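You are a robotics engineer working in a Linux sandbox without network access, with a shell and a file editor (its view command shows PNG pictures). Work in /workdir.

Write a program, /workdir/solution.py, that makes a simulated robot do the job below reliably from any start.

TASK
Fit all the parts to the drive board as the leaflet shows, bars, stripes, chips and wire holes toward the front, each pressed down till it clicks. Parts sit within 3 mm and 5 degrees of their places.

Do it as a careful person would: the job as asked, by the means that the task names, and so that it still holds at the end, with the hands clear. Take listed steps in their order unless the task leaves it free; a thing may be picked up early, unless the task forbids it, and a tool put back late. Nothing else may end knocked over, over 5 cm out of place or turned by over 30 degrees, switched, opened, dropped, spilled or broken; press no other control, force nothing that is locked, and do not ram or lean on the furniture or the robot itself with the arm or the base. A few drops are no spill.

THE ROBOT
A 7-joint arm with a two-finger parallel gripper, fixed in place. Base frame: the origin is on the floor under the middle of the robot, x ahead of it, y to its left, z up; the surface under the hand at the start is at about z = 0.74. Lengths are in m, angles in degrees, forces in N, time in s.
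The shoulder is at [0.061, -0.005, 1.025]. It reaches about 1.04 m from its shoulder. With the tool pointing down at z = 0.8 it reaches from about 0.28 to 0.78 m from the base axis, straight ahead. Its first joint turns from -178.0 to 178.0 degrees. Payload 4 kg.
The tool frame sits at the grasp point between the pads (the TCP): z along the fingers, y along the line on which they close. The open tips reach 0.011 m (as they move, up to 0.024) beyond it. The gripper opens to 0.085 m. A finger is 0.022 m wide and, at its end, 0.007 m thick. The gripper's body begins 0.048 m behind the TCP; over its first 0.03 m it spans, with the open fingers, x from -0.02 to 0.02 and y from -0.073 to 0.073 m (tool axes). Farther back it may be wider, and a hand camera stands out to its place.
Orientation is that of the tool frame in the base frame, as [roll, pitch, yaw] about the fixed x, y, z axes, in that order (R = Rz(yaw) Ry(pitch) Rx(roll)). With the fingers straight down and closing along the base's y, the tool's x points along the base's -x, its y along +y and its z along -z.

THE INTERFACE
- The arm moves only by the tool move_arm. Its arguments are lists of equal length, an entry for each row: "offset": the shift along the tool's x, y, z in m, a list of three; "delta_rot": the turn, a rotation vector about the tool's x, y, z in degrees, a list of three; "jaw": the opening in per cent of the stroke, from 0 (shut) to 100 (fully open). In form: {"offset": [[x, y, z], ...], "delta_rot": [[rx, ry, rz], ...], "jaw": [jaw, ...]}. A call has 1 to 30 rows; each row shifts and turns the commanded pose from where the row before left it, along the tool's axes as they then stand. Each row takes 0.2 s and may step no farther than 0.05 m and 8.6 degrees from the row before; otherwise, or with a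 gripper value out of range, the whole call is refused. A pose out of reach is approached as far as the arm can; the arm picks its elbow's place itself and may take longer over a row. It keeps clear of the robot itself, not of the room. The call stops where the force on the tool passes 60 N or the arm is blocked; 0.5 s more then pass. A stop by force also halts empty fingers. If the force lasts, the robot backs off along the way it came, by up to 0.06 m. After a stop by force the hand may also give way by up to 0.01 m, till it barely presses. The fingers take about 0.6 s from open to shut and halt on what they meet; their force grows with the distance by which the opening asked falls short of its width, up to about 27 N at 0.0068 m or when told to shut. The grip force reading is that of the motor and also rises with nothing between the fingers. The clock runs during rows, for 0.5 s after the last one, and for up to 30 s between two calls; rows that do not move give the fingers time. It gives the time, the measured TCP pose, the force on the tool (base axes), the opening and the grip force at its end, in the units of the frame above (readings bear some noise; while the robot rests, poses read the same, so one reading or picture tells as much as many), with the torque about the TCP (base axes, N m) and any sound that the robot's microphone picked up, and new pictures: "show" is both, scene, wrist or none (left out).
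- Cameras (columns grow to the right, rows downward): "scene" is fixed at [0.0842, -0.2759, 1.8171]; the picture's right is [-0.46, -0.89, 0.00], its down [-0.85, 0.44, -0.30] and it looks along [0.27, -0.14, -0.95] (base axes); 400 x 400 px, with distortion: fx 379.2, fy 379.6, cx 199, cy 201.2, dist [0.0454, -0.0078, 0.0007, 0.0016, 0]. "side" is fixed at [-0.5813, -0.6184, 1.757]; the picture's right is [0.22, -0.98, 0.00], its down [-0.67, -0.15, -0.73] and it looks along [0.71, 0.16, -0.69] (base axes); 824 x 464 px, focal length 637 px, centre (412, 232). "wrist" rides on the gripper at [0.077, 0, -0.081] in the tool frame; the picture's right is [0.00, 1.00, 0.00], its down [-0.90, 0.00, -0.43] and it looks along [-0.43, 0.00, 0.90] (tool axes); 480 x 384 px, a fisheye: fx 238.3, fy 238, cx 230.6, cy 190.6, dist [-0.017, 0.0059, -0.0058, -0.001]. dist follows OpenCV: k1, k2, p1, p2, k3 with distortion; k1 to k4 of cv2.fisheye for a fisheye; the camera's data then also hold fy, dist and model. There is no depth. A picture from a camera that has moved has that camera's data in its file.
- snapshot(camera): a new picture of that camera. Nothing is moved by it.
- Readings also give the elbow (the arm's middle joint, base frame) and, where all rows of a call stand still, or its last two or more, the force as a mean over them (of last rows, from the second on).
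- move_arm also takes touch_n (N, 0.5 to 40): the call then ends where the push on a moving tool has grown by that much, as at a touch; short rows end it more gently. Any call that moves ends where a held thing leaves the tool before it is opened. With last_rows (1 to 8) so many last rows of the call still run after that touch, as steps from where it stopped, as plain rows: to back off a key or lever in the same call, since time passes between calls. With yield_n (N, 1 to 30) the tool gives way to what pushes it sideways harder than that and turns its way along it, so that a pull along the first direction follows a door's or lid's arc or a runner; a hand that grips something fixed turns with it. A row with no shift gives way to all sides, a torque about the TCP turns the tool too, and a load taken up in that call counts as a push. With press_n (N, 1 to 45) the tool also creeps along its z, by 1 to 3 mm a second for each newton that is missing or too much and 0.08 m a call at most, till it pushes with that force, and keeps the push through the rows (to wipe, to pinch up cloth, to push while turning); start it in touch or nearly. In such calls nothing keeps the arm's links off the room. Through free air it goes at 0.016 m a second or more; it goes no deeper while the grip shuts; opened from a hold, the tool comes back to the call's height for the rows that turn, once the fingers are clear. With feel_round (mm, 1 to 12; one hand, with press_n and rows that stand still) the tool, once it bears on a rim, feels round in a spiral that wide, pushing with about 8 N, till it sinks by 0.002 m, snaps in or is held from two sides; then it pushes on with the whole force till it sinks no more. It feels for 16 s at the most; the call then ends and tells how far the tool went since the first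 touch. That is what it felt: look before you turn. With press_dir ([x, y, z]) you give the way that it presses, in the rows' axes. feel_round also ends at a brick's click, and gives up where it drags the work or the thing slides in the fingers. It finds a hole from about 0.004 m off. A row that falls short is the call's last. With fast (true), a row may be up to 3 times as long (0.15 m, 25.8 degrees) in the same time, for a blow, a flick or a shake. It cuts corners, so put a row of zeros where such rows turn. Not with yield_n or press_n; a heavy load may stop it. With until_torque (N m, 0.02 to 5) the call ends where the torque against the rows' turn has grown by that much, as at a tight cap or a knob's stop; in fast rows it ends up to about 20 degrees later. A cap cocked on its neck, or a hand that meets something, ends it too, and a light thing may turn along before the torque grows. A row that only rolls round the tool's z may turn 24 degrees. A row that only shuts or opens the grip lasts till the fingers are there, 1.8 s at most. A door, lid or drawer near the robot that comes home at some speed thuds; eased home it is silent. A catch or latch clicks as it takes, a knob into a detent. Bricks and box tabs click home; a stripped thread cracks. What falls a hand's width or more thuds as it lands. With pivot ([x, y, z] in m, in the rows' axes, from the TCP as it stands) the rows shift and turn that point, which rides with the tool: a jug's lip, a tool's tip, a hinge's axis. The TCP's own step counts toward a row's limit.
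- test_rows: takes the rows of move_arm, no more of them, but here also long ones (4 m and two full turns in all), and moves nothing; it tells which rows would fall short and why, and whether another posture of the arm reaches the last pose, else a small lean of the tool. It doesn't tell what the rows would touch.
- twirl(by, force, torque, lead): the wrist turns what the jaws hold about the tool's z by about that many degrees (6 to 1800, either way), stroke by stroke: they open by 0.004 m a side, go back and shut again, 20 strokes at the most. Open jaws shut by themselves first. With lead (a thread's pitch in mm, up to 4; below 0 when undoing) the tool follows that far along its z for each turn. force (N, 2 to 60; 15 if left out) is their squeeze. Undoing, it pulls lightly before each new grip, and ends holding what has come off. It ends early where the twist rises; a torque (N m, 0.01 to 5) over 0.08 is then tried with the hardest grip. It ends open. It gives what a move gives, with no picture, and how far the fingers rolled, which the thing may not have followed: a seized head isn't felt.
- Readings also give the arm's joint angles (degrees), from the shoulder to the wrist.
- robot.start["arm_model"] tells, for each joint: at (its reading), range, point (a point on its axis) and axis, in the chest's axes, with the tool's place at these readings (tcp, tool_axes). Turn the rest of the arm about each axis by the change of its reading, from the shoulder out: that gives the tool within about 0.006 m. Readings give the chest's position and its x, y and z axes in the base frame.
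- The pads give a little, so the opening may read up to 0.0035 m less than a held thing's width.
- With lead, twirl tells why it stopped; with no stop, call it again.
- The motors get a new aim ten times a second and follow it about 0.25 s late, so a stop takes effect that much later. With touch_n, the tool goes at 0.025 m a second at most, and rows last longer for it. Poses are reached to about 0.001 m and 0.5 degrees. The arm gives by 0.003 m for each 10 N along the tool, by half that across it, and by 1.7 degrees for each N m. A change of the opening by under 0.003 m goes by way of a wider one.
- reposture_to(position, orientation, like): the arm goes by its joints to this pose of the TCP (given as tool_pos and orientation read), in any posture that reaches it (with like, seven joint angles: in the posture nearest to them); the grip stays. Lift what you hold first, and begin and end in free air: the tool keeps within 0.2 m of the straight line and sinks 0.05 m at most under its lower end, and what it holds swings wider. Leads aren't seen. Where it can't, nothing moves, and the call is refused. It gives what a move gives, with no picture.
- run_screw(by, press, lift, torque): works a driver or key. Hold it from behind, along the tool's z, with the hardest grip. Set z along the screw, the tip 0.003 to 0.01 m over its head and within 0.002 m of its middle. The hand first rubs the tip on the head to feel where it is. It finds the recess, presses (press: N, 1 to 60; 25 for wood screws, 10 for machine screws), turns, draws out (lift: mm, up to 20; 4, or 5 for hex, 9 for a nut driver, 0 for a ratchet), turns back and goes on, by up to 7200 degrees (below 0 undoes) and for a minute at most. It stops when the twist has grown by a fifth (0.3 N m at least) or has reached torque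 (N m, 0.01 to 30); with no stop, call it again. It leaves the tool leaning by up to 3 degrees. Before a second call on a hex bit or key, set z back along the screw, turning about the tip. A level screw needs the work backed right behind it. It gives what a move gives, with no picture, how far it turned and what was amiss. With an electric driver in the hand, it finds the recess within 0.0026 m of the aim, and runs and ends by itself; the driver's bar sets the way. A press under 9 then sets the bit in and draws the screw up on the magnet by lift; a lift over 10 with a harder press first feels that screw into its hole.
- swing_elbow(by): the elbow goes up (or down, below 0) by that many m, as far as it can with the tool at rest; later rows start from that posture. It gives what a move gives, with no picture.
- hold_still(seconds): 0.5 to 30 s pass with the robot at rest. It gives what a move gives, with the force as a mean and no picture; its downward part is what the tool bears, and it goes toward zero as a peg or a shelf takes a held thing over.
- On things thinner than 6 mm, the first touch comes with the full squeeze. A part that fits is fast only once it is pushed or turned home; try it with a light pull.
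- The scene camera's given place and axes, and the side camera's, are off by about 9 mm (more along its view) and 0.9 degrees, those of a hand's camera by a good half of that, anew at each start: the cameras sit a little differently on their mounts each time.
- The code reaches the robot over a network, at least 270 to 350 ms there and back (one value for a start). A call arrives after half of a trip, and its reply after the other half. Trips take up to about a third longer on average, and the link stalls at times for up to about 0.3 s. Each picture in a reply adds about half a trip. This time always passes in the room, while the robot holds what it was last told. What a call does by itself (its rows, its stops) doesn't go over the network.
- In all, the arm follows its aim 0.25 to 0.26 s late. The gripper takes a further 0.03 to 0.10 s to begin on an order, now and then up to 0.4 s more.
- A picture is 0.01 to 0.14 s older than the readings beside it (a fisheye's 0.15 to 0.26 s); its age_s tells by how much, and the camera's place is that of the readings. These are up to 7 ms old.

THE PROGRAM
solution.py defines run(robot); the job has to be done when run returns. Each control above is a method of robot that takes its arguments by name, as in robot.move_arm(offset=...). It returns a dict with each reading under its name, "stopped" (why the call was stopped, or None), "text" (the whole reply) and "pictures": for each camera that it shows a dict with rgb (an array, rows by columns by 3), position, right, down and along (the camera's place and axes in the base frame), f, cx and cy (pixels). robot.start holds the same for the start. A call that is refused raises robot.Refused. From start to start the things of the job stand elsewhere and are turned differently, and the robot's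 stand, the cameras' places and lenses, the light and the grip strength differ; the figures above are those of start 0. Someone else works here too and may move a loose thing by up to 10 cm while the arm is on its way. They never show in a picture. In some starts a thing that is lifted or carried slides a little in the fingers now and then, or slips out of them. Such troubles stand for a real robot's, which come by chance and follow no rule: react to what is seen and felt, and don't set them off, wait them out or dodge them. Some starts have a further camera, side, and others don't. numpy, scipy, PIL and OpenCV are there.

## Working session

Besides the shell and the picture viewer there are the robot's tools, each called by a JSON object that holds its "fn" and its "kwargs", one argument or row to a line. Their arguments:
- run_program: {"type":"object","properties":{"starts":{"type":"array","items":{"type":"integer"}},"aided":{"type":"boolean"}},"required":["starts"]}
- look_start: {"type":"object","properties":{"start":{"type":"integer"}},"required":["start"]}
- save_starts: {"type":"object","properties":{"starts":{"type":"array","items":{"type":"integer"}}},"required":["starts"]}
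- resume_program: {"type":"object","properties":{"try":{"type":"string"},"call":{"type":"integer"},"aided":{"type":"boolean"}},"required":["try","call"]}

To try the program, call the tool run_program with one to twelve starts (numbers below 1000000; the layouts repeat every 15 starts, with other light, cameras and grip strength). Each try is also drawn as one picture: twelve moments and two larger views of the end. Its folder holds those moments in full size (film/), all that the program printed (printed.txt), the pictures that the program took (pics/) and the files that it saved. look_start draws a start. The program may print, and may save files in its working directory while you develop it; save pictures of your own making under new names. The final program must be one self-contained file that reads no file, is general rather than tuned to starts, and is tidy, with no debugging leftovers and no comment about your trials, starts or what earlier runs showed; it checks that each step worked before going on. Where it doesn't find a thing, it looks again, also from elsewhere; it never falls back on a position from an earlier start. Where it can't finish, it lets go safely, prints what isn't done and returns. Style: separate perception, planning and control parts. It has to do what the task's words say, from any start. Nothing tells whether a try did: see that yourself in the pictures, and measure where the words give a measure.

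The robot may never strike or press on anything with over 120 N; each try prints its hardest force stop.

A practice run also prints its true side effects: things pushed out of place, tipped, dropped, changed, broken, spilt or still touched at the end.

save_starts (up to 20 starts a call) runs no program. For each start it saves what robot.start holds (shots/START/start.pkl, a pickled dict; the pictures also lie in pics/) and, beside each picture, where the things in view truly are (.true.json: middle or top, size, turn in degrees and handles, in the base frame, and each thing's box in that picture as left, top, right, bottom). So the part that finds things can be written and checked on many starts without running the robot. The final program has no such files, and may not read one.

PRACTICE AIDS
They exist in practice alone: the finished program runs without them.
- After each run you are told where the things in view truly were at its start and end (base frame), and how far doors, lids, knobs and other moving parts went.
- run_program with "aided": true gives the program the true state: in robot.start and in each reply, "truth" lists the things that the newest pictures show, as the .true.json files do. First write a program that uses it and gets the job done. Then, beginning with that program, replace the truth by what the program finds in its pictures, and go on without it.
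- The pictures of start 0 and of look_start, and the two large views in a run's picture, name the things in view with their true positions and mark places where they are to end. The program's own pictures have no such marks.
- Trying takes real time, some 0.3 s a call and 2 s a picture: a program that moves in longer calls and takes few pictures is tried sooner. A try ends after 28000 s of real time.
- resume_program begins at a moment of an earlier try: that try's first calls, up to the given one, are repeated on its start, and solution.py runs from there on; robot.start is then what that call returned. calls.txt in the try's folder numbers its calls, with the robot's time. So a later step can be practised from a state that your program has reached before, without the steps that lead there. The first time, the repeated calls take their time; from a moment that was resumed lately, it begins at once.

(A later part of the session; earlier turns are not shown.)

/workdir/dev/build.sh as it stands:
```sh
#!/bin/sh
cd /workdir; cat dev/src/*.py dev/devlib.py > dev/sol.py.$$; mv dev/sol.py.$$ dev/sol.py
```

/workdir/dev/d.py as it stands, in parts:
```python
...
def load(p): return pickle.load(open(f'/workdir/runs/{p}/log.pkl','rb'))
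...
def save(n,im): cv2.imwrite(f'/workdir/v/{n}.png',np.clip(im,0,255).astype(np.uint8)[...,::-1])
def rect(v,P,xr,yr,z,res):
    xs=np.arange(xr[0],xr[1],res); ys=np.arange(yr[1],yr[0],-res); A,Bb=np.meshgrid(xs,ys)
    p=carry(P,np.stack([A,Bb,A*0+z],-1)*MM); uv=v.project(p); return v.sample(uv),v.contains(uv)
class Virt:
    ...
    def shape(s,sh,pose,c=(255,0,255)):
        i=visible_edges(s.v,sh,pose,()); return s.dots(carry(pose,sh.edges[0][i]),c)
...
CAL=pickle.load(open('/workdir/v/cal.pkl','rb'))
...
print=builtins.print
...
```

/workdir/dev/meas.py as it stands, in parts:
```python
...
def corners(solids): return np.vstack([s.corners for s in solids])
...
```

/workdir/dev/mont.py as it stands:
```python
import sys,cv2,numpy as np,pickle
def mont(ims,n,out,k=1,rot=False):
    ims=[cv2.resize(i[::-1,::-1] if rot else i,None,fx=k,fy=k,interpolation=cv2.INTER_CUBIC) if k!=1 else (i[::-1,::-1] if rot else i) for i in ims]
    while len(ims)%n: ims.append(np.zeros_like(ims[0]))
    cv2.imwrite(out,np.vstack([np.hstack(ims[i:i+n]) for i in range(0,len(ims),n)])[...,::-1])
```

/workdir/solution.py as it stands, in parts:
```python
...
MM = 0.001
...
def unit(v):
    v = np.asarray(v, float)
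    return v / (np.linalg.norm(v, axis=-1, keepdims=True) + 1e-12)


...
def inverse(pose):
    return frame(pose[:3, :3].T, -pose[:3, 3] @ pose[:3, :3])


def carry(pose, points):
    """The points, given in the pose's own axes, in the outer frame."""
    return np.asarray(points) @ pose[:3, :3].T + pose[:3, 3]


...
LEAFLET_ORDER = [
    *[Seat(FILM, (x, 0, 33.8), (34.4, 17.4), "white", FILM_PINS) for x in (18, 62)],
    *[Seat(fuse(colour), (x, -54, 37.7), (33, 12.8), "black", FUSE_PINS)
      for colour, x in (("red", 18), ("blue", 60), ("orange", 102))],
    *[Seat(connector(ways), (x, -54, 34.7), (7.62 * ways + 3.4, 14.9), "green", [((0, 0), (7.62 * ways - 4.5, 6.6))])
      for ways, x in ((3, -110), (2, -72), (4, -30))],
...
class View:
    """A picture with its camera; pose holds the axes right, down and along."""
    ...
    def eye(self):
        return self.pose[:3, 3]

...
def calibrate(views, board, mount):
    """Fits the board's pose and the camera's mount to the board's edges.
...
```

View /workdir/v/a.png

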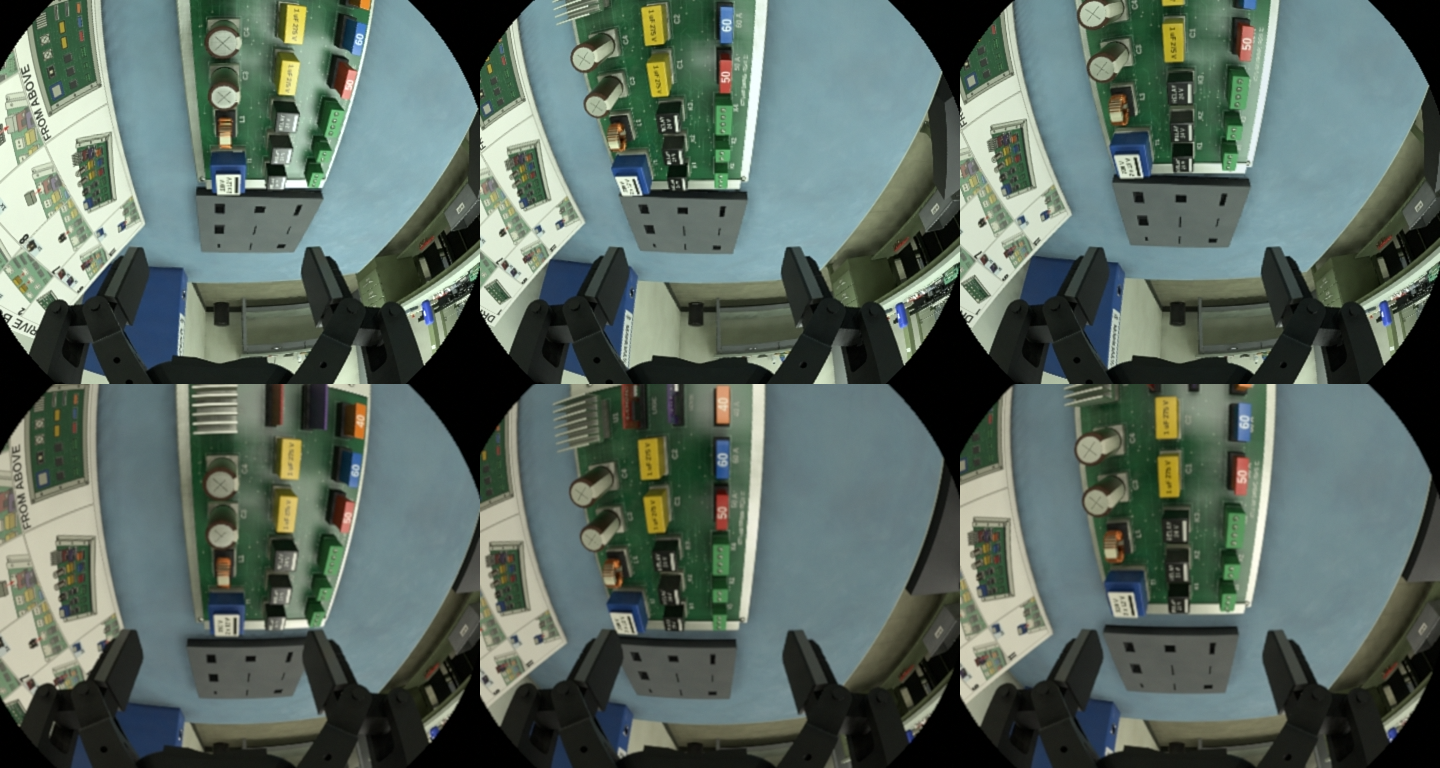

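```bash
cd /workdir/dev; cat > r11.py <<'E'
from d import *
def pic(f):
    d=json.load(open(f)); d['rgb']=cv2.imread(f[:-4]+'png')[...,::-1].copy(); return View(d)
def files(r): return sorted(glob.glob('/workdir/runs/%s/pics/*_wrist.json'%r),key=lambda f:int(os.path.basename(f).split('_')[0]))
s,r=1017,'033'
B,M,share=calibrate([pic(f) for f in files('031_start%d'%s)[:5]],CAL[s%15][0],np.eye(4))
V=[pic(f) for f in files('%s_start%d'%(r,s))[-5:]]
for v in V: v.pose=v.given@M
rows=[]
for n in (16,17):
    seat=LEAFLET_ORDER[n]; P=B@seat.pose; h=seat.kind.shape.corners[:,2].max()
    A=np.zeros((3,3)); b=np.zeros(3); ims=[]
    for v in V:
        im,_=rect(v,P,(-16,16),(-16,16),h/MM,0.1); g=cv2.GaussianBlur(im.mean(-1).astype(np.float32),(0,0),2)
        best=None
        for R in range(76,100,2):
            yy,xx=np.mgrid[-115:116,-115:116]; rr=np.hypot(xx,yy); inner=(rr<R)&(rr>R-12); outer=(rr>=R)&(rr<R+12)
            k=(inner/inner.sum()-outer/outer.sum()).astype(np.float32)
            m=cv2.matchTemplate(g,k,cv2.TM_CCORR); _,val,_,loc=cv2.minMaxLoc(m)
            if best is None or val>best[0]: best=(val,R,loc[0]+115,loc[1]+115)
        _,R,cx,cy=best; q=carry(P,np.array([(-16+cx*0.1)*MM,(16-cy*0.1)*MM,h])); d=unit(q-v.eye); Q=np.eye(3)-np.outer(d,d); A+=Q; b+=Q@v.eye
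        im=np.ascontiguousarray(np.clip(im,0,255).astype(np.uint8)); cv2.circle(im,(cx,cy),R,(255,0,255),1); cv2.drawMarker(im,(160,160),(0,255,255),0,14,1); ims.append(im)
    top=carry(inverse(P),np.linalg.solve(A,b))-[0,0,h]
    print('seat',n,'top centre off (mm)',(top/MM).round(1),'height of part',h/MM); rows.append(np.hstack(ims))
save('a',np.vstack(rows))
E
OMP_NUM_THREADS=1 python3 r11.py; cd ..; cmp solution.py runs/031_start1017/solution.py && echo "solution.py identical to run 031"
```

```text
seat 16 top centre off (mm) [0.4 0.  1.8] height of part 40.2
seat 17 top centre off (mm) [-2.8  0.1  2.5] height of part 40.2
solution.py identical to run 031
```

View /workdir/v/a.png

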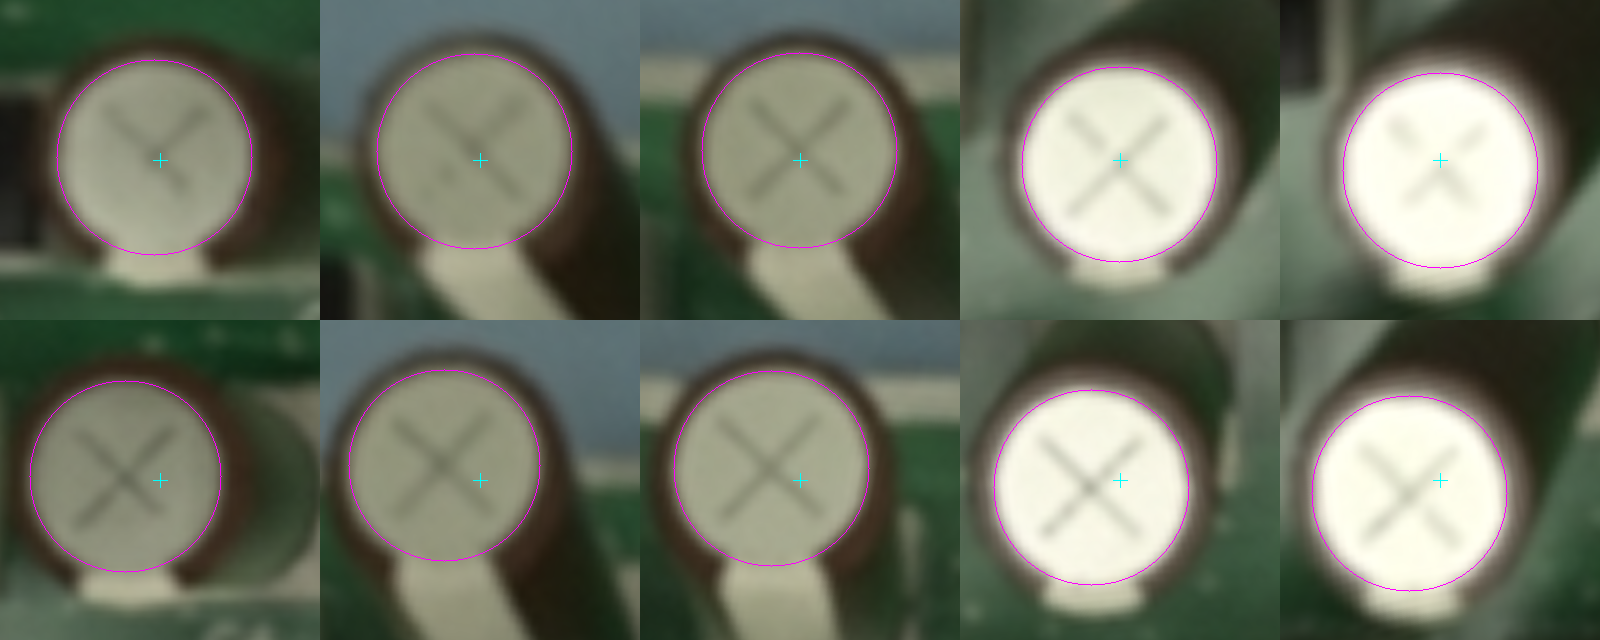

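```bash
cd /workdir; sed -n 2053,2200p solution.py; sed -n 2505,2660p solution.py; sed -n 1805,1840p solution.py; sed -n 362,375p solution.py
```

```text
class Arm:
    """The robot's controls in terms of poses in the base frame.

    The aim is the commanded pose, and the bias is the twist by which the tool has lately come to rest off it.
    """

    def __init__(self, robot):
        self.robot = robot
        self.kinematics = Kinematics(robot.start)
        self.jaw = STROKE
        self.clicked, self.pops = False, []
        self.note(robot.start)
        self.aim, self.bias = self.pose, np.zeros(6)

    def note(self, reply):
        self.reply = reply
        self.pose = frame(Rotation.from_euler("xyz", reply["orientation"], degrees=True).as_matrix(),
                          reply["tool_pos"])
        self.joints = np.array(reply["joint angles"])
        self.opening = max(reply["grip_width"], 0.0)
        self.force = np.array(reply.get("mean force", reply["force"]))
        self.stopped = reply["stopped"]
        sounds = " ".join(line for line in reply["text"].splitlines() if line.startswith("heard"))
        for sound in re.findall("snap|click|pop", sounds):
            self.clicked = sound != "pop"
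            if not self.clicked:
                self.pops.append(self.pose[:3, 3])

    def settle(self, aim, trust=1.0):
        """Takes a pose for the commanded one, and learns from how far the tool rests off it."""
        miss = np.r_[(self.pose - aim)[:3, 3], np.radians(rotvec(self.pose[:3, :3] @ aim[:3, :3].T))]
        self.aim, self.bias = aim, trust * miss + (1 - trust) * self.bias

    def near(self, pose):
        distance, angle = apart(pose, self.pose)
        return distance < 0.01 and angle < 5

    def rows(self, path, step, swing=8.0):
        """Rows that lead the commanded pose through the poses of the path."""
        offsets, rotations, pose = [], [], self.aim
        for goal in path:
            distance, angle = apart(pose, goal)
            count = int(max(distance / step, angle / swing)) + 1
            for following in [between(pose, goal, (row + 1) / count) for row in range(count)]:
                change = inverse(pose) @ following
                offsets.append(change[:3, 3].tolist())
                rotations.append(rotvec(change[:3, :3]).tolist())
                pose = following
        return offsets, rotations

    def send(self, offsets, rotations, **options):
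        """Runs rows; False if the arm was stopped or fell short."""
        for first in range(0, len(offsets), 30):
            chunk = slice(first, first + 30)
            self.note(self.robot.move_arm(offset=offsets[chunk], delta_rot=rotations[chunk],
                                          jaw=[100 * self.jaw / STROKE] * len(offsets[chunk]), **options))
            if self.stopped or "out of reach" in self.reply["text"]:
                return False
        return True

    def rest(self, rows, **options):
        still = [[0, 0, 0]] * rows
        if not self.send(still, still, **options):
            self.settle(self.pose)

    def move(self, *path, step=0.04, **options):
        """Moves through the poses; False if the arm was stopped or didn't get there."""
        start, goal = self.aim, path[-1]
        if self.send(*self.rows(path, step), **options):
            if not self.near(goal):
                self.rest(3)
            if self.near(goal):
                self.settle(goal, np.clip(apart(start, goal)[0] / 0.03, 0.6, 1))
            else:
                self.settle(self.pose)
            return True
        if "row's line" in self.reply["text"]:
            line = (goal - start)[:3, 3]
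            share = (self.pose - start)[:3, 3] @ line / (line @ line + 1e-12)
            self.settle(between(start, goal, np.clip(share, 0, 1)))
        else:
            self.settle(self.pose)
        return not self.stopped and self.near(goal)

    def steer(self, goal, step, **options):
        """A short straight move that allows for the bias."""
        return self.move(nudged(goal, -self.bias, goal[:3, 3]), step=step, **options)

    def shift(self, by, step, **options):
        return self.move(shifted(self.aim, by), step=step, **options)

    def press(self, newtons, **options):
        """Pushes straight down with a force."""
        self.rest(3, press_n=newtons, press_dir=(-self.aim[2, :3]).tolist(), **options)
        self.settle(self.pose)

    def press_till_click(self, newtons):
        """Pushes down, and gives way to the side load that makes a part bind."""
        for _ in range(4):
            if not self.clicked:
                self.press(newtons)
            aside = self.force * (1, 1, 0)
            if self.clicked or np.linalg.norm(aside) < 1.5:
                break
            self.shift(aside * 0.22 * MM, 0.002)

    def relax(self):
        """Backs off till the tool barely presses."""
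        for _ in range(4):
            self.rest(2)
            if self.force[2] < 2.0:
                break
            self.shift(self.force * (0.15, 0.15, 0.42) * MM, 0.004)
            self.settle(self.pose)

    def raise_elbow(self):
        self.note(self.robot.swing_elbow(by=0.3))

    def can_follow(self, path):
        offsets, rotations = self.rows(path[:-3:1 + len(path) // 24] + path[-3:], step=1.0, swing=90.0)
        try:
            reply = self.robot.test_rows(offset=offsets, delta_rot=rotations, jaw=[100] * len(offsets))
        except self.robot.Refused:
            return False
        return "would fall short" not in reply

    def set_jaw(self, opening):
        self.jaw = float(np.clip(opening, 0, STROKE))
        self.rest(3)

    def swing(self, pose, like):
        """Goes to the pose by the joints; False if that was refused or stopped."""
        angles = Rotation.from_matrix(pose[:3, :3]).as_euler("xyz", degrees=True)
        try:
            self.note(self.robot.reposture_to(position=pose[:3, 3].tolist(), orientation=angles.tolist(),
                                              like=like.tolist()))
        except self.robot.Refused:
            return False
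        self.settle(self.pose if self.stopped else pose)
        return not self.stopped

    def pictures(self, cameras):
        """New pictures, taken at rest."""
        self.rest(1, show=cameras)
        return self.reply["pictures"]

    def look(self):
        return View(self.pictures("wrist")["wrist"], self.pose, self.opening)
            raise Setback(f"the {transfer.part.kind.name} was stuck")

    def withdraw(self):
        self.arm.shift(-0.03 * self.arm.aim[:3, 2], 0.01)

    def look_at_load(self):
        """Measures the part's place in the fingers anew, and returns the picture."""
        load, view = self.load, self.look()
        self.check_load()
        pose, share = locate_held(view, load.part, view.tool @ load.grip, self.scene.things())
        if share > 0.45:
            load.grip = inverse(view.tool) @ pose
        return view

    # Putting a part down

    def release(self, gap):
        """Opens the fingers; the part is then a loose one."""
        load, self.load = self.load, None
        self.arm.relax()
        load.part.pose = self.arm.pose @ load.grip
        self.scene.loose.append(load.part)
        self.arm.set_jaw(self.arm.opening + 2 * gap)

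    def let_go(self, gap):
        self.release(gap)
        self.withdraw()

    def feel_for_slot(self, slot):
        """Lowers the held card, each time a little shifted or turned, till its tongue sinks in."""
        arm, load = self.arm, self.load
        tool = slot @ inverse(load.grip)
        rim = tool[2, 3] + load.part.kind.pin_length
        arm.steer(shifted(tool, 0.016 * Z), 0.005, touch_n=2)
        for twist, aside in itertools.product((0, 1.5, -1.5), (0, 1, -1, 0.5, -0.5, 1.7, -1.7)):
            over = slot @ frame(turn(Z, twist), aside * MM * Y) @ inverse(load.grip)
            arm.steer(shifted(over, (rim + 0.003 - tool[2, 3]) * Z), 0.004, touch_n=2)
            arm.steer(shifted(over, -0.003 * Z), 0.0012, touch_n=2)
            self.check_load()
            if arm.pose[2, 3] < rim - 0.004:
                return
            rim = max(rim, arm.pose[2, 3])
            arm.shift((rim + 0.003 - arm.pose[2, 3]) * Z, 0.004)
        arm.shift(0.015 * Z, 0.006)
        self.put_aside(use_slots=False)
        raise Setback(f"the {load.part.kind.name} does not go into the tray's slot")

    def put_down(self, transfer):
        arm, load = self.arm, self.load
        tool = transfer.goal @ inverse(load.grip)
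        self.travel(shifted(tool, 0.03 * Z), tool)
        if not transfer.rough:
            self.look_at_load()
        tool = transfer.goal @ inverse(load.grip)
        if transfer.slotted:
            self.feel_for_slot(transfer.goal)
        else:
            for height, step in ((0.016, 0.005), (0.004, 0.004), (-0.008, 0.0012)):
                if not arm.steer(shifted(tool, height * Z), step, touch_n=2):
                    break
        self.check_load()
        if arm.pose[2, 3] > tool[2, 3] + 0.012 and not transfer.rough:
            arm.shift(0.02 * Z, 0.006)
            self.scene.avoid(transfer.goal[:3, 3])
            raise Setback(f"something lies where the {load.part.kind.name} was to be put down")
        self.let_go(transfer.drop_gap)
        self.failed_grasps.clear()

    def put_aside(self, use_slots=True):
        """Empties the hand on a free spot."""
        load = self.load
        if load:
            load.part.pose = self.arm.pose @ load.grip
            self.put_down(way_down(self.scene, self.kinematics, load.part, load.grip, load.width, use_slots))

    # Fitting a part

    def line_up(self, transfer, seat, twist):
        """Brings the pins just over their holes; returns the tool's pose at the seat, and the gap to open by.

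        A touch that comes a little early means that the part hangs lower in the fingers than it seems.
        """
        arm, load, kind = self.arm, self.load, seat.kind
        planned = transfer.goal @ inverse(load.grip)
        self.travel(shifted(planned, (kind.pin_length + 0.016) * Z), planned)
        view = self.look_at_load()
        if abs(arm.opening - load.width) > WIDTH_TOLERANCE:
            raise Setback(f"the {kind.name} has turned in the fingers")
        things = [*self.scene.parts(), (kind.shape, view.tool @ load.grip)]
        board = board_as_seen(view, self.scene.board, things)
        tool = board @ inverse(self.scene.board) @ transfer.goal @ frame(turn(Z, twist)) @ inverse(load.grip)
        gap = transfer.drop_gap
        distance, angle = apart(transfer.goal @ transfer.grasp, tool)
        if distance > 4 * MM or angle > 6 + abs(twist):
            (cost,), (gap,) = room_costs(self.scene.terrain(), tool[None], load.width)
            if np.isinf(cost + self.kinematics.strains([tool])[0]):
                raise Setback(f"the {kind.name} has slid too far in the fingers")
        for height in (0.009, 0.003):
            if not arm.steer(shifted(tool, (kind.pin_length + height) * Z), 0.004, touch_n=4):
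                break
        early = arm.pose[2, 3] - tool[2, 3] - kind.pin_length
        if early > FARTHEST_SLIDE:
            self.turn_back(seat)
        if arm.stopped and early > 0:
            tool = shifted(tool, early * Z)
            arm.steer(shifted(tool, (kind.pin_length + 0.003) * Z), 0.004)
        return tool, gap

    def turn_back(self, seat):
        """Gives up on setting the held part into its socket, and looks for what may be in its way."""
        self.arm.shift(0.015 * Z, 0.006)
        self.put_aside()
        self.look_round(carry(self.scene.board, seat.pose[:3, 3]))
        raise Setback(f"the {seat.kind.name} does not go into its socket")

    def insert(self, transfer, seat):
        """Sets the held part into its socket, presses it till it clicks and lets go."""
        arm, kind = self.arm, seat.kind
        for spiral, twist in ((3, 0), (5, 7), (6, -7)):
            tool, gap = self.line_up(transfer, seat, twist if kind is CAN else 0)
            arm.clicked = False
            arm.steer(tool, 0.0015, touch_n=4)
            touch = arm.pose[2, 3]
            if not arm.clicked:
                arm.press(18, feel_round=spiral)
            self.check_load()
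            sunk = arm.pose[2, 3] < max(tool[2, 3] + 0.5 * kind.pin_length, touch - 0.6 * kind.pin_length)
            aside = np.hypot(*(arm.pose - tool)[:2, 3])
            if sunk and aside < (spiral + 2) * MM:
                arm.press_till_click(22)
            if arm.clicked or (sunk and aside < 3 * MM):
                self.release(gap)
                arm.shift(0.03 * Z, 0.006)
                if not arm.clicked:
                    arm.pops.clear()
                    raise Setback(f"the {kind.name} has not clicked")
                return
            arm.relax()
            arm.shift((touch + 0.006 - arm.pose[2, 3]) * Z, 0.006)
        self.turn_back(seat)

    def press_home(self, seat):
        """Presses with the shut fingers on a part that stands in its socket; False if it doesn't click."""
        arm = self.arm
        top = carry(self.scene.board @ seat.pose, (0, 0, seat.kind.height))
        tool = pressing_pose(self.scene, self.kinematics, top)
        self.travel(shifted(tool, (seat.kind.pin_length + 0.012) * Z), tool, jaw=0)
        arm.clicked = False
        arm.steer(shifted(tool, (seat.kind.pin_length + 0.003) * Z), 0.004, touch_n=4)
        arm.steer(shifted(tool, -0.003 * Z), 0.002, touch_n=4)
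        arm.press_till_click(22)
        arm.relax()
        arm.shift(0.025 * Z, 0.006)
        return arm.clicked

    def confirm(self, part, seat):
def cheaper(first, second):
    return second if second.cost < first.cost else first


def seat_poses(scene, seat):
    pose = scene.board @ seat.pose
    return [pose, pose @ HALF_TURN] if seat.kind.symmetric else [pose]


def seat_error(scene, seat, pose):
    """How far a part's underside is beside and above its seat, and by how much the part is turned."""
    error = min((inverse(goal) @ pose for goal in seat_poses(scene, seat)), key=lambda each: -np.trace(each))
    return np.hypot(*error[:2, 3]), error[2, 3], apart(error, np.eye(4))[1]


def stands_in(scene, seat, pose):
    """Whether a part is the right way round and has its pins in the socket."""
    aside, above, angle = seat_error(scene, seat, pose)
    return aside < 3 * MM and -3 * MM < above < 0.8 * seat.kind.pin_length and angle < 20


def seat_covered(terrain, seat):
    """Whether something lies where the part's body is to go."""
    footprint = plane_grid(*(seat.kind.shape.high[:2] - MM), 2 * MM)
    return terrain.clearance(carry(terrain.board @ seat.pose, footprint)).min() < -5 * MM


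def pressing_pose(scene, kinematics, top):
    """The easiest pose of the tool with the tips of the shut fingers on a point."""
    tools = np.array([frame(pointing_down(around), top + finger_reach(0) * Z) for around in range(0, 360, 15)])
    room = scene.terrain().lowest(frame(None, 8 * MM * Z) @ tools, np.vstack(hand_points(0)), 3)
    return tools[np.argmin(np.minimum(kinematics.strains(tools), 50) - np.minimum(room, 5 * MM) / MM)]


def upright_grasp(part, kinematics):
    """The transfer, to nowhere, that takes a standing part from above with the finger tips on the ground."""
    solids = [box(40, 1.6, (3.5, 40), material), box(40, 7, (0, 3.5), "black"), box(30, 1.6, (-7, 0), "gold"),
              box((-14, 2), (-3, -0.8), (8.7, 24.5), "black"), box((6, 16), (-3, -0.8), (11.5, 19.5), "mirror")]
    return Kind(f"{colour} card", solids, face=FRONT, lead=700, reversible=True)


def round_capacitor():
    band = [(-5.3, -11.25), (-1.8, -12.3), (1.8, -12.3), (5.3, -11.25), (4, -8.9), (-4, -8.9)]
    stripe = Solid(band, 5, 40.2, "white")
    score = np.array([(-7.2, -0.55), (7.2, -0.55), (7.2, 0.55), (-7.2, 0.55)])
    cross = [Solid(score @ turn(Z, angle)[:2, :2], 40.3, 40.4, "black", mark=Z) for angle in (45, 135)]
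    solids = [rod(12.3, (0, 40.1), "brown"), rod(9.7, (40.1, 40.3), "metal", mark=Z), stripe, *cross, *pins(CAN_PINS)]
    return Kind("round capacitor", solids, alike=36, lid="metal", face=FRONT)
```

```bash
cd /workdir; sed -n 1185,1222p runs/031_start1017/calls.txt; cat runs/031_start1017/pics/1274_wrist.json; echo; cat runs/031_start1017/pics/1283_wrist.json; cd dev; OMP_NUM_THREADS=1 timeout 500 python3 r9.py 031 1010 1019 | grep round; cd ..; cmp solution.py /tmp/final_E.py
```

```text
1185 2180.4 s test_rows
1186 2185.6 s move_arm
1187 2187.0 s move_arm
1188 2188.0 s move_arm
1189 2189.4 s move_arm
1190 2190.6 s move_arm
1191 2192.5 s move_arm
1192 2209.9 s move_arm
1193 2211.1 s move_arm
1194 2212.1 s move_arm
1195 2213.3 s move_arm
1196 2214.3 s move_arm
1197 2215.5 s move_arm
1198 2216.5 s move_arm
1199 2217.7 s move_arm
1200 2218.7 s move_arm
1201 2219.9 s move_arm
1202 2220.2 s test_rows
1203 2222.0 s move_arm
1204 2223.2 s move_arm
1205 2224.2 s move_arm
1206 2225.7 s move_arm
1207 2226.9 s move_arm
1208 2228.7 s move_arm
1209 2243.3 s move_arm
1210 2244.5 s move_arm
1211 2246.1 s move_arm
1212 2248.1 s move_arm
1213 2249.1 s move_arm
1214 2252.4 s test_rows
1215 2256.0 s move_arm
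1216 2257.8 s move_arm
1217 2258.8 s move_arm
1218 2259.8 s move_arm
1219 2260.5 s test_rows
1220 2265.1 s move_arm
1221 2266.1 s move_arm
1222 2267.1 s move_arm
{"position": [0.6376, 0.1586, 0.8709], "right": [0.9739, -0.2267, 0.0006], "down": [-0.1295, -0.5539, 0.8224], "along": [-0.1861, -0.8011, -0.5689], "f": 238.3, "cx": 230.6, "cy": 190.6, "fy": 238.0, "dist": [-0.017, 0.0059, -0.0058, -0.001], "model": "fisheye", "age_s": 0.199}
{"position": [0.6342, 0.1651, 0.8713], "right": [0.9824, -0.1869, -0.0013], "down": [-0.0965, -0.5133, 0.8528], "along": [-0.16, -0.8377, -0.5223], "f": 238.3, "cx": 230.6, "cy": 190.6, "fy": 238.0, "dist": [-0.017, 0.0059, -0.0058, -0.001], "model": "fisheye", "age_s": 0.202}1010 round capacitor pics ['1025', '1051', '1059'] off [0.2 0.  2.7] mm yaw  -0.6 tilt  1.9 col 0.31 edge 0.66 front 1954
1010 round capacitor pics ['1025', '1051', '1059'] off [-0.5  0.   2.6] mm yaw  -0.7 tilt  0.9 col 0.44 edge 0.73 front 1482
1011 round capacitor pics ['1008', '1040', '1049'] off [ 1.1 -0.3  0.9] mm yaw   0.3 tilt  0.8 col 0.36 edge 0.68 front 149
1011 round capacitor pics ['981', '1040', '1049'] off [ 0.3 -0.5  1.7] mm yaw   1.5 tilt  1.7 col 0.37 edge 0.71 front 650
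1012 round capacitor pics ['1022', '1048', '1056'] off [0.2 0.2 2.6] mm yaw  -1.9 tilt  1.7 col 0.46 edge 0.53 front 3206
1012 round capacitor pics ['1022', '1048', '1056'] off [0.2 0.1 2. ] mm yaw  -0.6 tilt  1.7 col 0.51 edge 0.57 front 2151
1013 round capacitor pics ['920', '946', '955'] off [0.1 0.6 2.1] mm yaw   1.6 tilt  1.6 col 0.46 edge 0.77 front 1660
1013 round capacitor pics ['955'] off [ 0.2 -0.1  0.9] mm yaw  -0.5 tilt  0.6 col 0.49 edge 0.73 front 362
1014 round capacitor pics ['1074', '1207', '1216'] off [-0.1 -1.3  0.2] mm yaw  -0.2 tilt  1.7 col 0.46 edge 0.67 front 1388
1014 round capacitor pics ['1216'] off [-0.   0.4  2.2] mm yaw  -1.4 tilt  1.4 col 0.50 edge 0.69 front 173
1015 round capacitor pics ['879', '893', '947'] off [-0.4  0.   1.3] mm yaw  -0.6 tilt  0.5 col 0.34 edge 0.56 front 872
1015 round capacitor pics ['947'] off [-4.5 -1.2 -0.5] mm yaw   0.8 tilt  1.7 col 0.24 edge 0.58 front 160
1016 round capacitor pics ['1083', '1091'] off [ 1.  -0.8  1. ] mm yaw  -0.5 tilt  0.6 col 0.31 edge 0.75 front 64
1016 round capacitor pics ['1056', '1091'] off [ 4.6 -3.7  2.5] mm yaw  -3.3 tilt 13.1 col 0.25 edge 0.50 front 131
1017 round capacitor pics ['1257', '1274', '1283'] off [-0.   0.5  0.9] mm yaw  -0.1 tilt  0.7 col 0.60 edge 0.62 front 1590
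1017 round capacitor: no view
1018 round capacitor pics ['1037', '1064', '1072'] off [ 1.5 -0.3  1.2] mm yaw  -0.2 tilt  0.9 col 0.27 edge 0.66 front 1485
1018 round capacitor pics ['1037', '1072'] off [ 1.2 -0.7  1.4] mm yaw   0.4 tilt  1.0 col 0.33 edge 0.68 front 1262
1019 round capacitor pics ['1115', '1176', '1184'] off [-0.  -0.1  1.1] mm yaw  -2.0 tilt  0.5 col 0.22 edge 0.66 front 594
1019 round capacitor: no view
```

```bash
cd /workdir; cat > /tmp/press_probe.py <<'E'
import numpy as np
from scipy.spatial.transform import Rotation
TARGET = np.array([0.609, 0.0417, 0.7904])


def run(robot):
    r = robot.hold_still(seconds=0.5)
    R0 = Rotation.from_euler("xyz", r["orientation"], degrees=True).as_matrix()
    state = {"p": np.array(r["tool_pos"]), "R": R0}

    def go(goal, R, jaw, step=0.02, **options):
        rv = Rotation.from_matrix(state["R"].T @ R).as_rotvec(degrees=True)
        if np.linalg.norm(rv) > 0.1:
            robot.move_arm(offset=[[0, 0, 0]] * 3, delta_rot=[(rv / 3).tolist()] * 3, jaw=[jaw] * 3)
        n = int(np.ceil(np.linalg.norm(goal - state["p"]) / step))
        rows = [(R.T @ (goal - state["p"]) / n).tolist()] * n + [[0, 0, 0]] * (0 if "touch_n" in options else 3)
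        r = robot.move_arm(offset=rows, delta_rot=[[0, 0, 0]] * len(rows), jaw=[jaw] * len(rows), **options)
        state.update(p=np.array(r["tool_pos"]) if r["stopped"] else goal, R=R)
        print(r["tool_pos"], r["force"], r["stopped"], [l for l in r["text"].splitlines() if l.startswith("heard")])

    down = Rotation.from_euler("xyz", [180, 0, -90], degrees=True).as_matrix()
    top = np.array([0.609, 0.0437, 0.8142 + 0.024])
    go(top + [0, 0, 0.07], down, 0)
    go(top + [0, 0, 0.010], down, 0, 0.006)
    go(top - [0, 0, 0.005], down, 0, 0.002, touch_n=4)
    for newtons in (22, 22, 35):
        r = robot.move_arm(offset=[[0, 0, 0]] * 5, delta_rot=[[0, 0, 0]] * 5, jaw=[0] * 5, press_n=newtons)
        print("press", newtons, r["tool_pos"], r["force"], [l for l in r["text"].splitlines() if l.startswith("heard")])
    state["p"] = np.array(r["tool_pos"])
    go(top + [0, 0, 0.08], down, 0, 0.008)
    along, right = R0 @ [-0.43, 0, 0.9], R0 @ [0, 1, 0]
    flat = along * [1, 1, 0] / np.linalg.norm(along[:2])
    for back, side in ((0.03, 0.0), (0.03, 0.09), (0.0, 0.06), (0.0, -0.06), (0.03, -0.09)):
        eye = TARGET + [0, 0, 0.19] - back * flat + side * right
        go(eye - R0 @ [0.077, 0, -0.081], R0, 100, show="wrist")
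E
cp /tmp/press_probe.py solution.py
```

```text
(no output)
```

{"fn": "resume_program", "kwargs": {
  "try": "031_start1017",
  "call": 1250
}}

```text
start 1017: the program ran to its end; ended at 2351 s after 15 calls; force stops 0; side effects: none; picture: runs/034_start1017/film.png
truly, at the start (base frame, m): film capacitor middle [0.54, -0.359, 0.747], turned -3.0 degrees; film capacitor middle [0.454, 0.498, 0.747], turned 72.0 degrees; red fuse middle [0.443, -0.051, 0.744], turned 90.0 degrees; blue fuse middle [0.379, 0.376, 0.744], turned 82.0 degrees; orange fuse middle [0.397, 0.055, 0.744], turned -63.0 degrees; three-way connector middle [0.683, -0.005, 0.747], turned -82.0 degrees; two-way connector middle [0.689, 0.054, 0.752], turned -131.0 degrees; four-way connector middle [0.385, 0.289, 0.752], turned 143.0 degrees; cube relay middle [0.505, 0.499, 0.756], turned 95.0 degrees; cube relay middle [0.657, -0.348, 0.751], turned 125.0 degrees; cube relay middle [0.582, 0.512, 0.756], turned -116.0 degrees; red card middle [0.605, -0.144, 0.774], turned -90.0 degrees; purple card middle [0.573, 0.38, 0.774], turned -90.0 degrees; ring inductor middle [0.406, 0.121, 0.759], turned 125.0 degrees; power module middle [0.558, 0.273, 0.753], turned 180.0 degrees; round capacitor middle [0.694, 0.516, 0.764], turned -22.0 degrees
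truly, at the end (base frame, m): film capacitor middle [0.558, 0.073, 0.783], turned -90.0 degrees; film capacitor middle [0.558, 0.028, 0.783], turned -90.0 degrees; red fuse middle [0.504, 0.072, 0.784], turned -90.0 degrees; blue fuse middle [0.504, 0.03, 0.784], turned -90.0 degrees; orange fuse middle [0.504, -0.012, 0.784], turned -90.0 degrees; three-way connector middle [0.504, 0.2, 0.78], turned -91.0 degrees; two-way connector middle [0.504, 0.162, 0.78], turned -90.0 degrees; four-way connector middle [0.504, 0.12, 0.78], turned -90.0 degrees; cube relay middle [0.554, 0.198, 0.783], turned -90.0 degrees; cube relay middle [0.554, 0.118, 0.783], turned -90.0 degrees; cube relay middle [0.554, 0.158, 0.783], turned -90.0 degrees; red card middle [0.57, -0.018, 0.791], turned -90.0 degrees; purple card middle [0.539, -0.018, 0.791], turned -90.0 degrees; ring inductor middle [0.61, 0.134, 0.786], turned 90.0 degrees; power module middle [0.613, -0.012, 0.78], turned -90.0 degrees; round capacitor middle [0.61, 0.085, 0.791], turned -90.0 degrees
[0.6072, 0.0442, 0.9068] [0.1, 0.4, 0.3] None []
[0.6067, 0.044, 0.8471] [-0.4, 0.9, -0.3] None []
[0.6068, 0.044, 0.8393] [-1.0, 0.6, 0.1] stopped in row 6: the force on the tool changed by as much as was asked; the commanded pose now lies on the row's line, as far along as the tool got []
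press 22 [0.6072, 0.0419, 0.8379] [-6.3, -3.1, 22.1] []
press 22 [0.6071, 0.0418, 0.8379] [-5.3, -2.3, 22.2] []
press 35 [0.6074, 0.0418, 0.8378] [-10.0, -3.3, 35.4] []
[0.607, 0.0466, 0.8962] [-0.1, -0.5, 0.3] None []
[0.6065, 0.103, 0.8915] [0.6, 0.5, 0.2] None []
[0.5171, 0.1023, 0.8916] [-1.2, 0.5, 0.3] None []
[0.5474, 0.1338, 0.891] [0.0, 0.1, 0.4] None []
[0.6658, 0.132, 0.8913] [-0.2, 1.3, -0.7] None []
[0.696, 0.1018, 0.8915] [-0.1, 0.0, 1.0] None []
```

```bash
cd /workdir; cp /tmp/final_E.py solution.py; cmp solution.py runs/031_start1017/solution.py && echo restored; ls runs | tail -2; cd dev; sed -i "s/s,r=1017,'033'/s,r=1017,sys.argv[1]/" r11.py; OMP_NUM_THREADS=1 python3 r11.py 034
```

```text
restored
033_start1017
034_start1017
seat 16 top centre off (mm) [0.5 0.  2.1] height of part 40.2
seat 17 top centre off (mm) [ 0.4 -0.2  2.1] height of part 40.2
```

```bash
cd /workdir; for r in runs/028_start100[0-8] runs/031_start101*; do echo $r $(stat -c '%y' $r/solution.py | cut -c12-19) $(stat -c '%y' $r/film.png | cut -c12-19) $(ls -t --time-style=+%T -l $r/pics | sed -n 2p | awk '{print $6}') $(ls -tr --time-style=+%T -l $r/pics | sed -n 2p | awk '{print $6}'); done; nproc; cat dev/build.sh; ls dev/src; sed -n 286,463p solution.py
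```

```text
runs/028_start1000 06:54:30 00:00:00 00:00:00 00:00:00
runs/028_start1003 06:54:30 00:00:00 00:00:00 00:00:00
runs/028_start1007 06:54:30 00:00:00 00:00:00 00:00:00
runs/028_start1008 06:54:28 00:00:00 00:00:00 00:00:00
runs/031_start1010 08:24:11 00:00:00 00:00:00 00:00:00
runs/031_start1011 08:24:12 00:00:00 00:00:00 00:00:00
runs/031_start1012 08:24:52 00:00:00 00:00:00 00:00:00
runs/031_start1013 08:24:12 00:00:00 00:00:00 00:00:00
runs/031_start1014 08:24:32 00:00:00 00:00:00 00:00:00
runs/031_start1015 08:24:30 00:00:00 00:00:00 00:00:00
runs/031_start1016 08:24:31 00:00:00 00:00:00 00:00:00
runs/031_start1017 08:24:12 00:00:00 00:00:00 00:00:00
runs/031_start1018 08:24:35 00:00:00 00:00:00 00:00:00
runs/031_start1019 08:24:54 00:00:00 00:00:00 00:00:00
2
#!/bin/sh
cd /workdir; cat dev/src/*.py dev/devlib.py > dev/sol.py.$$; mv dev/sol.py.$$ dev/sol.py
00_head.py
10_geometry.py
20_catalogue.py
30_views.py
35_board.py
40_colour.py
45_furniture.py
50_parts.py
55_scene.py
60_kinematics.py
70_grasps.py
75_routes.py
80_arm.py
85_job.py
class Kind:
    """A kind of part.

    Its first solid is its body, which looks alike in so many turns about z. Its face is the side that shows
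    which way it points, and that is beyond doubt from a certain lead in evidence on. A reversible part also
    clicks in the wrong way round.
    """
    name: str
    solids: list
    symmetric: bool = False
    alike: int = 2
    spacing: float = 1.5
    lid: str = None
    face: tuple = (0, 0, 1)
    lead: float = 300
    reversible: bool = False

    def __post_init__(self):
        self.shape = Shape(self.solids, self.spacing)
        self.pin_length, self.height = -self.shape.low[2], self.shape.high[2]
        self.material = self.solids[0].material
        self.ribbed, self.thin = self.material == "ribs", np.ptp(self.solids[0].corners[:, 1]) < 2 * MM
        self.hub = self.shape.middle if self.ribbed else self.solids[0].centre

    def lies_flat(self, up):
        """Whether it is a thin card that, with this direction up, is on its face or its back."""
        return self.thin and abs(up[1]) > 0.97

    def twins(self, pose):
        """The poses in which the body fills the same room, or its ribs fall on each other."""
        yaws = np.arange(0, 180 if self.symmetric else 360, 360 / self.alike)
        rolls, shifts = ((0, 90, 180, 270), (0, -RIB_PITCH, RIB_PITCH)) if self.ribbed else ((0, 180), (0,))
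        rotations = [turn(X, roll) @ turn(Z, yaw) for roll in rolls for yaw in yaws]
        return [pose @ frame(rotation, self.hub - rotation @ self.hub + shift * MM * X)
                for shift in shifts for rotation in rotations]

    def rests(self):
        """The ways in which it can rest on a level: the direction that is up, and the tilt that tips it."""
        hull = ConvexHull(self.shape.corners)
        rests = []
        for plane in np.unique(hull.equations.round(5), axis=0):
            foot = self.shape.corners[np.abs(self.shape.corners @ plane[:3] + plane[3]) < 0.05 * MM]
            outline = ((foot - self.hub) @ aligning(plane[:3], Z).T)[:, :2] / MM
            inside = cv2.pointPolygonTest(cv2.convexHull(np.float32(outline)), (0, 0), True) * MM
            if inside > 0:
                rests.append((-unit(plane[:3]), heading((-(self.hub @ plane[:3] + plane[3]), inside))))
        return rests


ALONG_X, ALONG_Y, ROUND = (4, 0.8), (0.8, 4), (1.6, 1.6)
FILM_PINS = [((x, 0), ROUND) for x in (-12, 12)]
FUSE_PINS = [((x, 0), (8, 1)) for x in (-8, 8)]
RELAY_PINS = [((-6, -5.5), ALONG_X), ((6, -5.5), ALONG_X), ((-6, 5.5), ALONG_X), ((6, 5.5), ALONG_Y)]
INDUCTOR_PINS = [((x, y), ROUND) for x in (-11, 11) for y in (-6, 6)]
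MODULE_PINS = [((x, y), ALONG_X if y < 0 else ALONG_Y) for x in (-12, 12) for y in (-6, 6)]
CAN_PINS = [((-5, 0), ALONG_Y), ((5, 0), ALONG_X)]
TRANSFORMER_PINS = [(at, ROUND) for at in ((-15, -12), (15, -12), (-9, 12), (9, 12))]


def pins(layout, length=7):
    return [box(*size, (-length, 0), "metal", at) for at, size in layout]


def fuse(colour):
    return Kind(f"{colour} fuse", [box(28.2, 8.2, (0, 22), colour), *pins(FUSE_PINS, 11)], symmetric=True)


def connector(ways):
    solids = [box(7.62 * ways + 1.8, 15, (0, 16), "green"), box(7.62 * ways - 3, 6.8, (-8, 0), "green")]
    for x in 7.62 * (np.arange(ways) - (ways - 1) / 2):
        solids += [on_front(4.5, -7.5, (4, 9.8), "black", x), on_top(3, 3, 16, "white", (x, 0))]
    return Kind(f"{ways}-way connector", solids, face=FRONT, reversible=True)


def card(colour, material):
    solids = [box(40, 1.6, (3.5, 40), material), box(40, 7, (0, 3.5), "black"), box(30, 1.6, (-7, 0), "gold"),
              box((-14, 2), (-3, -0.8), (8.7, 24.5), "black"), box((6, 16), (-3, -0.8), (11.5, 19.5), "mirror")]
    return Kind(f"{colour} card", solids, face=FRONT, lead=700, reversible=True)


def round_capacitor():
    band = [(-5.3, -11.25), (-1.8, -12.3), (1.8, -12.3), (5.3, -11.25), (4, -8.9), (-4, -8.9)]
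    stripe = Solid(band, 5, 40.2, "white")
    score = np.array([(-7.2, -0.55), (7.2, -0.55), (7.2, 0.55), (-7.2, 0.55)])
    cross = [Solid(score @ turn(Z, angle)[:2, :2], 40.3, 40.4, "black", mark=Z) for angle in (45, 135)]
    solids = [rod(12.3, (0, 40.1), "brown"), rod(9.7, (40.1, 40.3), "metal", mark=Z), stripe, *cross, *pins(CAN_PINS)]
    return Kind("round capacitor", solids, alike=36, lid="metal", face=FRONT)


def heat_sink():
    fins = RIB_PITCH * np.arange(-3, 4)
    solids = [box(1.7, 29, (4, 23), "ribs", (x, 0)) for x in fins[1:-1]]
    solids += [box(1.7, 29, (-5, 23), "mirror", (x, 0)) for x in fins[::6]]
    solids += [box(37.6, 1.6, (-5, 0), "mirror", (0, y)) for y in (-13.7, 13.7)]
    solids += [box(37.6, 29, (0, 4), "mirror"), on_top(37.6, 28, 4, "ribs")]
    for x in fins:
        solids += [on_top(1.7, 29, 23, "crest", (x, 0)), on_front(1.7, -14.5, (4, 23), "crest", x),
                   box(1.7, (14.45, 14.55), (4, 23), "crest", (x, 0), mark=Y)]
    return Kind("heat sink", solids, symmetric=True, spacing=2.5, lead=6000)


FILM = Kind("film capacitor", [box(32, 15, (0, 24), "yellow"), *pins(FILM_PINS)], symmetric=True)
RELAY = Kind("relay", [box(22, 22, (0, 24), "black"), on_top(19, 19, 24, "print"),
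                       on_top(18, 3, 24.05, "white", (0, -7.6)), *pins(RELAY_PINS)], alike=4)
INDUCTOR = Kind("ring inductor", [rod(14.2, 11, "copper", (17.3, 0), axis=1), box(32, 20, (0, 3), "black"),
                                  *pins(INDUCTOR_PINS)], symmetric=True)
MODULE = Kind("power module", [box(36, 24, (0, 18), "beige"), on_top(30, 3, 18, "black", (0, -8.5)),
                               *pins(MODULE_PINS)])
CAN = round_capacitor()
TRANSFORMER = Kind("transformer", [box(43.4, 37.2, (0, 23.2), "navy"), box(31.7, 25.7, (23.2, 31.2), "navy"),
                                   on_top(31.7, 25.7, 31.2, "label"), on_top(26, 3, 31.25, "black", (0, -9)),
                                   *pins(TRANSFORMER_PINS)])


@dataclass(eq=False)
class Seat:
    """Where the leaflet puts a part, with the size and colour of the socket under it."""
    kind: Kind
    at: tuple
    socket: tuple = None
    material: str = "white"
    holes: list = ()

    @property
    def pose(self):
        return frame(None, np.multiply(self.at, MM))

    def solids(self):
        if self.socket is None:
            return []
        place, top = self.at[:2], self.at[2]
        holes = [on_top(*np.add(size, 1), top, "black", np.add(place, at)) for at, size in self.holes]
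        return [box(*self.socket, (26.4, top), self.material, place), *holes]


LEAFLET_ORDER = [
    *[Seat(FILM, (x, 0, 33.8), (34.4, 17.4), "white", FILM_PINS) for x in (18, 62)],
    *[Seat(fuse(colour), (x, -54, 37.7), (33, 12.8), "black", FUSE_PINS)
      for colour, x in (("red", 18), ("blue", 60), ("orange", 102))],
    *[Seat(connector(ways), (x, -54, 34.7), (7.62 * ways + 3.4, 14.9), "green", [((0, 0), (7.62 * ways - 4.5, 6.6))])
      for ways, x in ((3, -110), (2, -72), (4, -30))],
    *[Seat(RELAY, (x, -4, 33.8), (24.4, 24.4), "white", RELAY_PINS) for x in (-108, -68, -28)],
    Seat(card("red", "maroon"), (108, 12, 33.8), (41.6, 8.9), "black"),
    Seat(card("purple", "purple"), (108, -19, 33.8), (41.6, 8.9), "black"),
    Seat(INDUCTOR, (-44, 52, 33.8), (34.4, 22.4), "white", INDUCTOR_PINS),
    Seat(MODULE, (102, 55, 33.8), (36.4, 24.4), "white", MODULE_PINS),
    Seat(heat_sink(), (102, 55, 51.8)),
    *[Seat(CAN, (x, 52, 33.8), (26.4, 26.4), "white", CAN_PINS) for x in (5, 48)],
    Seat(TRANSFORMER, (-102, 50, 33.8), (44.4, 38.4), "white", TRANSFORMER_PINS),
]

BOARD = Shape([box(316, 190, (0, 8.2), "metal"), box(267, 160, (8.2, 26.4), "laminate"),
               box((133.4, 150), 161, (8.2, 27), "metal"), box((-150, -133.4), 161, (8.2, 27), "metal"),
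               *[solid for seat in LEAFLET_ORDER for solid in seat.solids()]], spacing=2.5)

TRAY_TOP, POCKET_DEPTH = 18, 11
TRAY_POCKETS = {
    "left": [(-60, 62.3, 15.6, 5.4), (0, 62.3, 29.4, 17.4), (60, 62.3, 25.1, 15.1), (-60, 0, 27.4, 3.4),
             (0, 0, 39, 3.4), (60, 0, 17.4, 16.4), (-60, -62.1, 17.4, 16.4), (0, -62.1, 25.6, 3.2),
             (60, -62.1, 28.9, 8.4)],
    "right": [(50.2, 58.5, 33.4, 27.4), (-60.5, 18, 39, 3.4), (0, 18.3, 15.6, 5.4), (-60, -27.8, 25.6, 3.2),
              (0, -27.8, 17.4, 16.4), (60, -27.8, 27.4, 3.4), (-60, -74, 13.7, 8.4), (0, -74, 25.6, 3.2),
              (60, -74, 21.4, 8.4)],
}
TRAYS = {side: Shape([box(179.6, 195.6, (0, TRAY_TOP), "foam"),
                      *[on_top(x, y, TRAY_TOP, "black", at) for *at, x, y in pockets]], spacing=3)
         for side, pockets in TRAY_POCKETS.items()}

LEAFLET = Shape([Solid([(0, 0), (200, 0), (146, 262)], -212, 212, "clutter", axis=0)], spacing=6)
UNCHARTED = Shape([box(1300, 840, (0, 60), "clutter"),
                   Solid([(150, 0), (420, 0), (420, 330), (320, 330)], -650, 650, "clutter", axis=0)])


STROKE = 0.085
WRIST = Shape([Solid([(-85, 39), (-130, 39), (-130, 110), (-96, 100), (-78, 78)], -22, 22, "black", axis=1),
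               box((-70, 0), 90, (-190, -140), "white"), rod(48, (-360, -150), "white", sides=12)], spacing=20)
```

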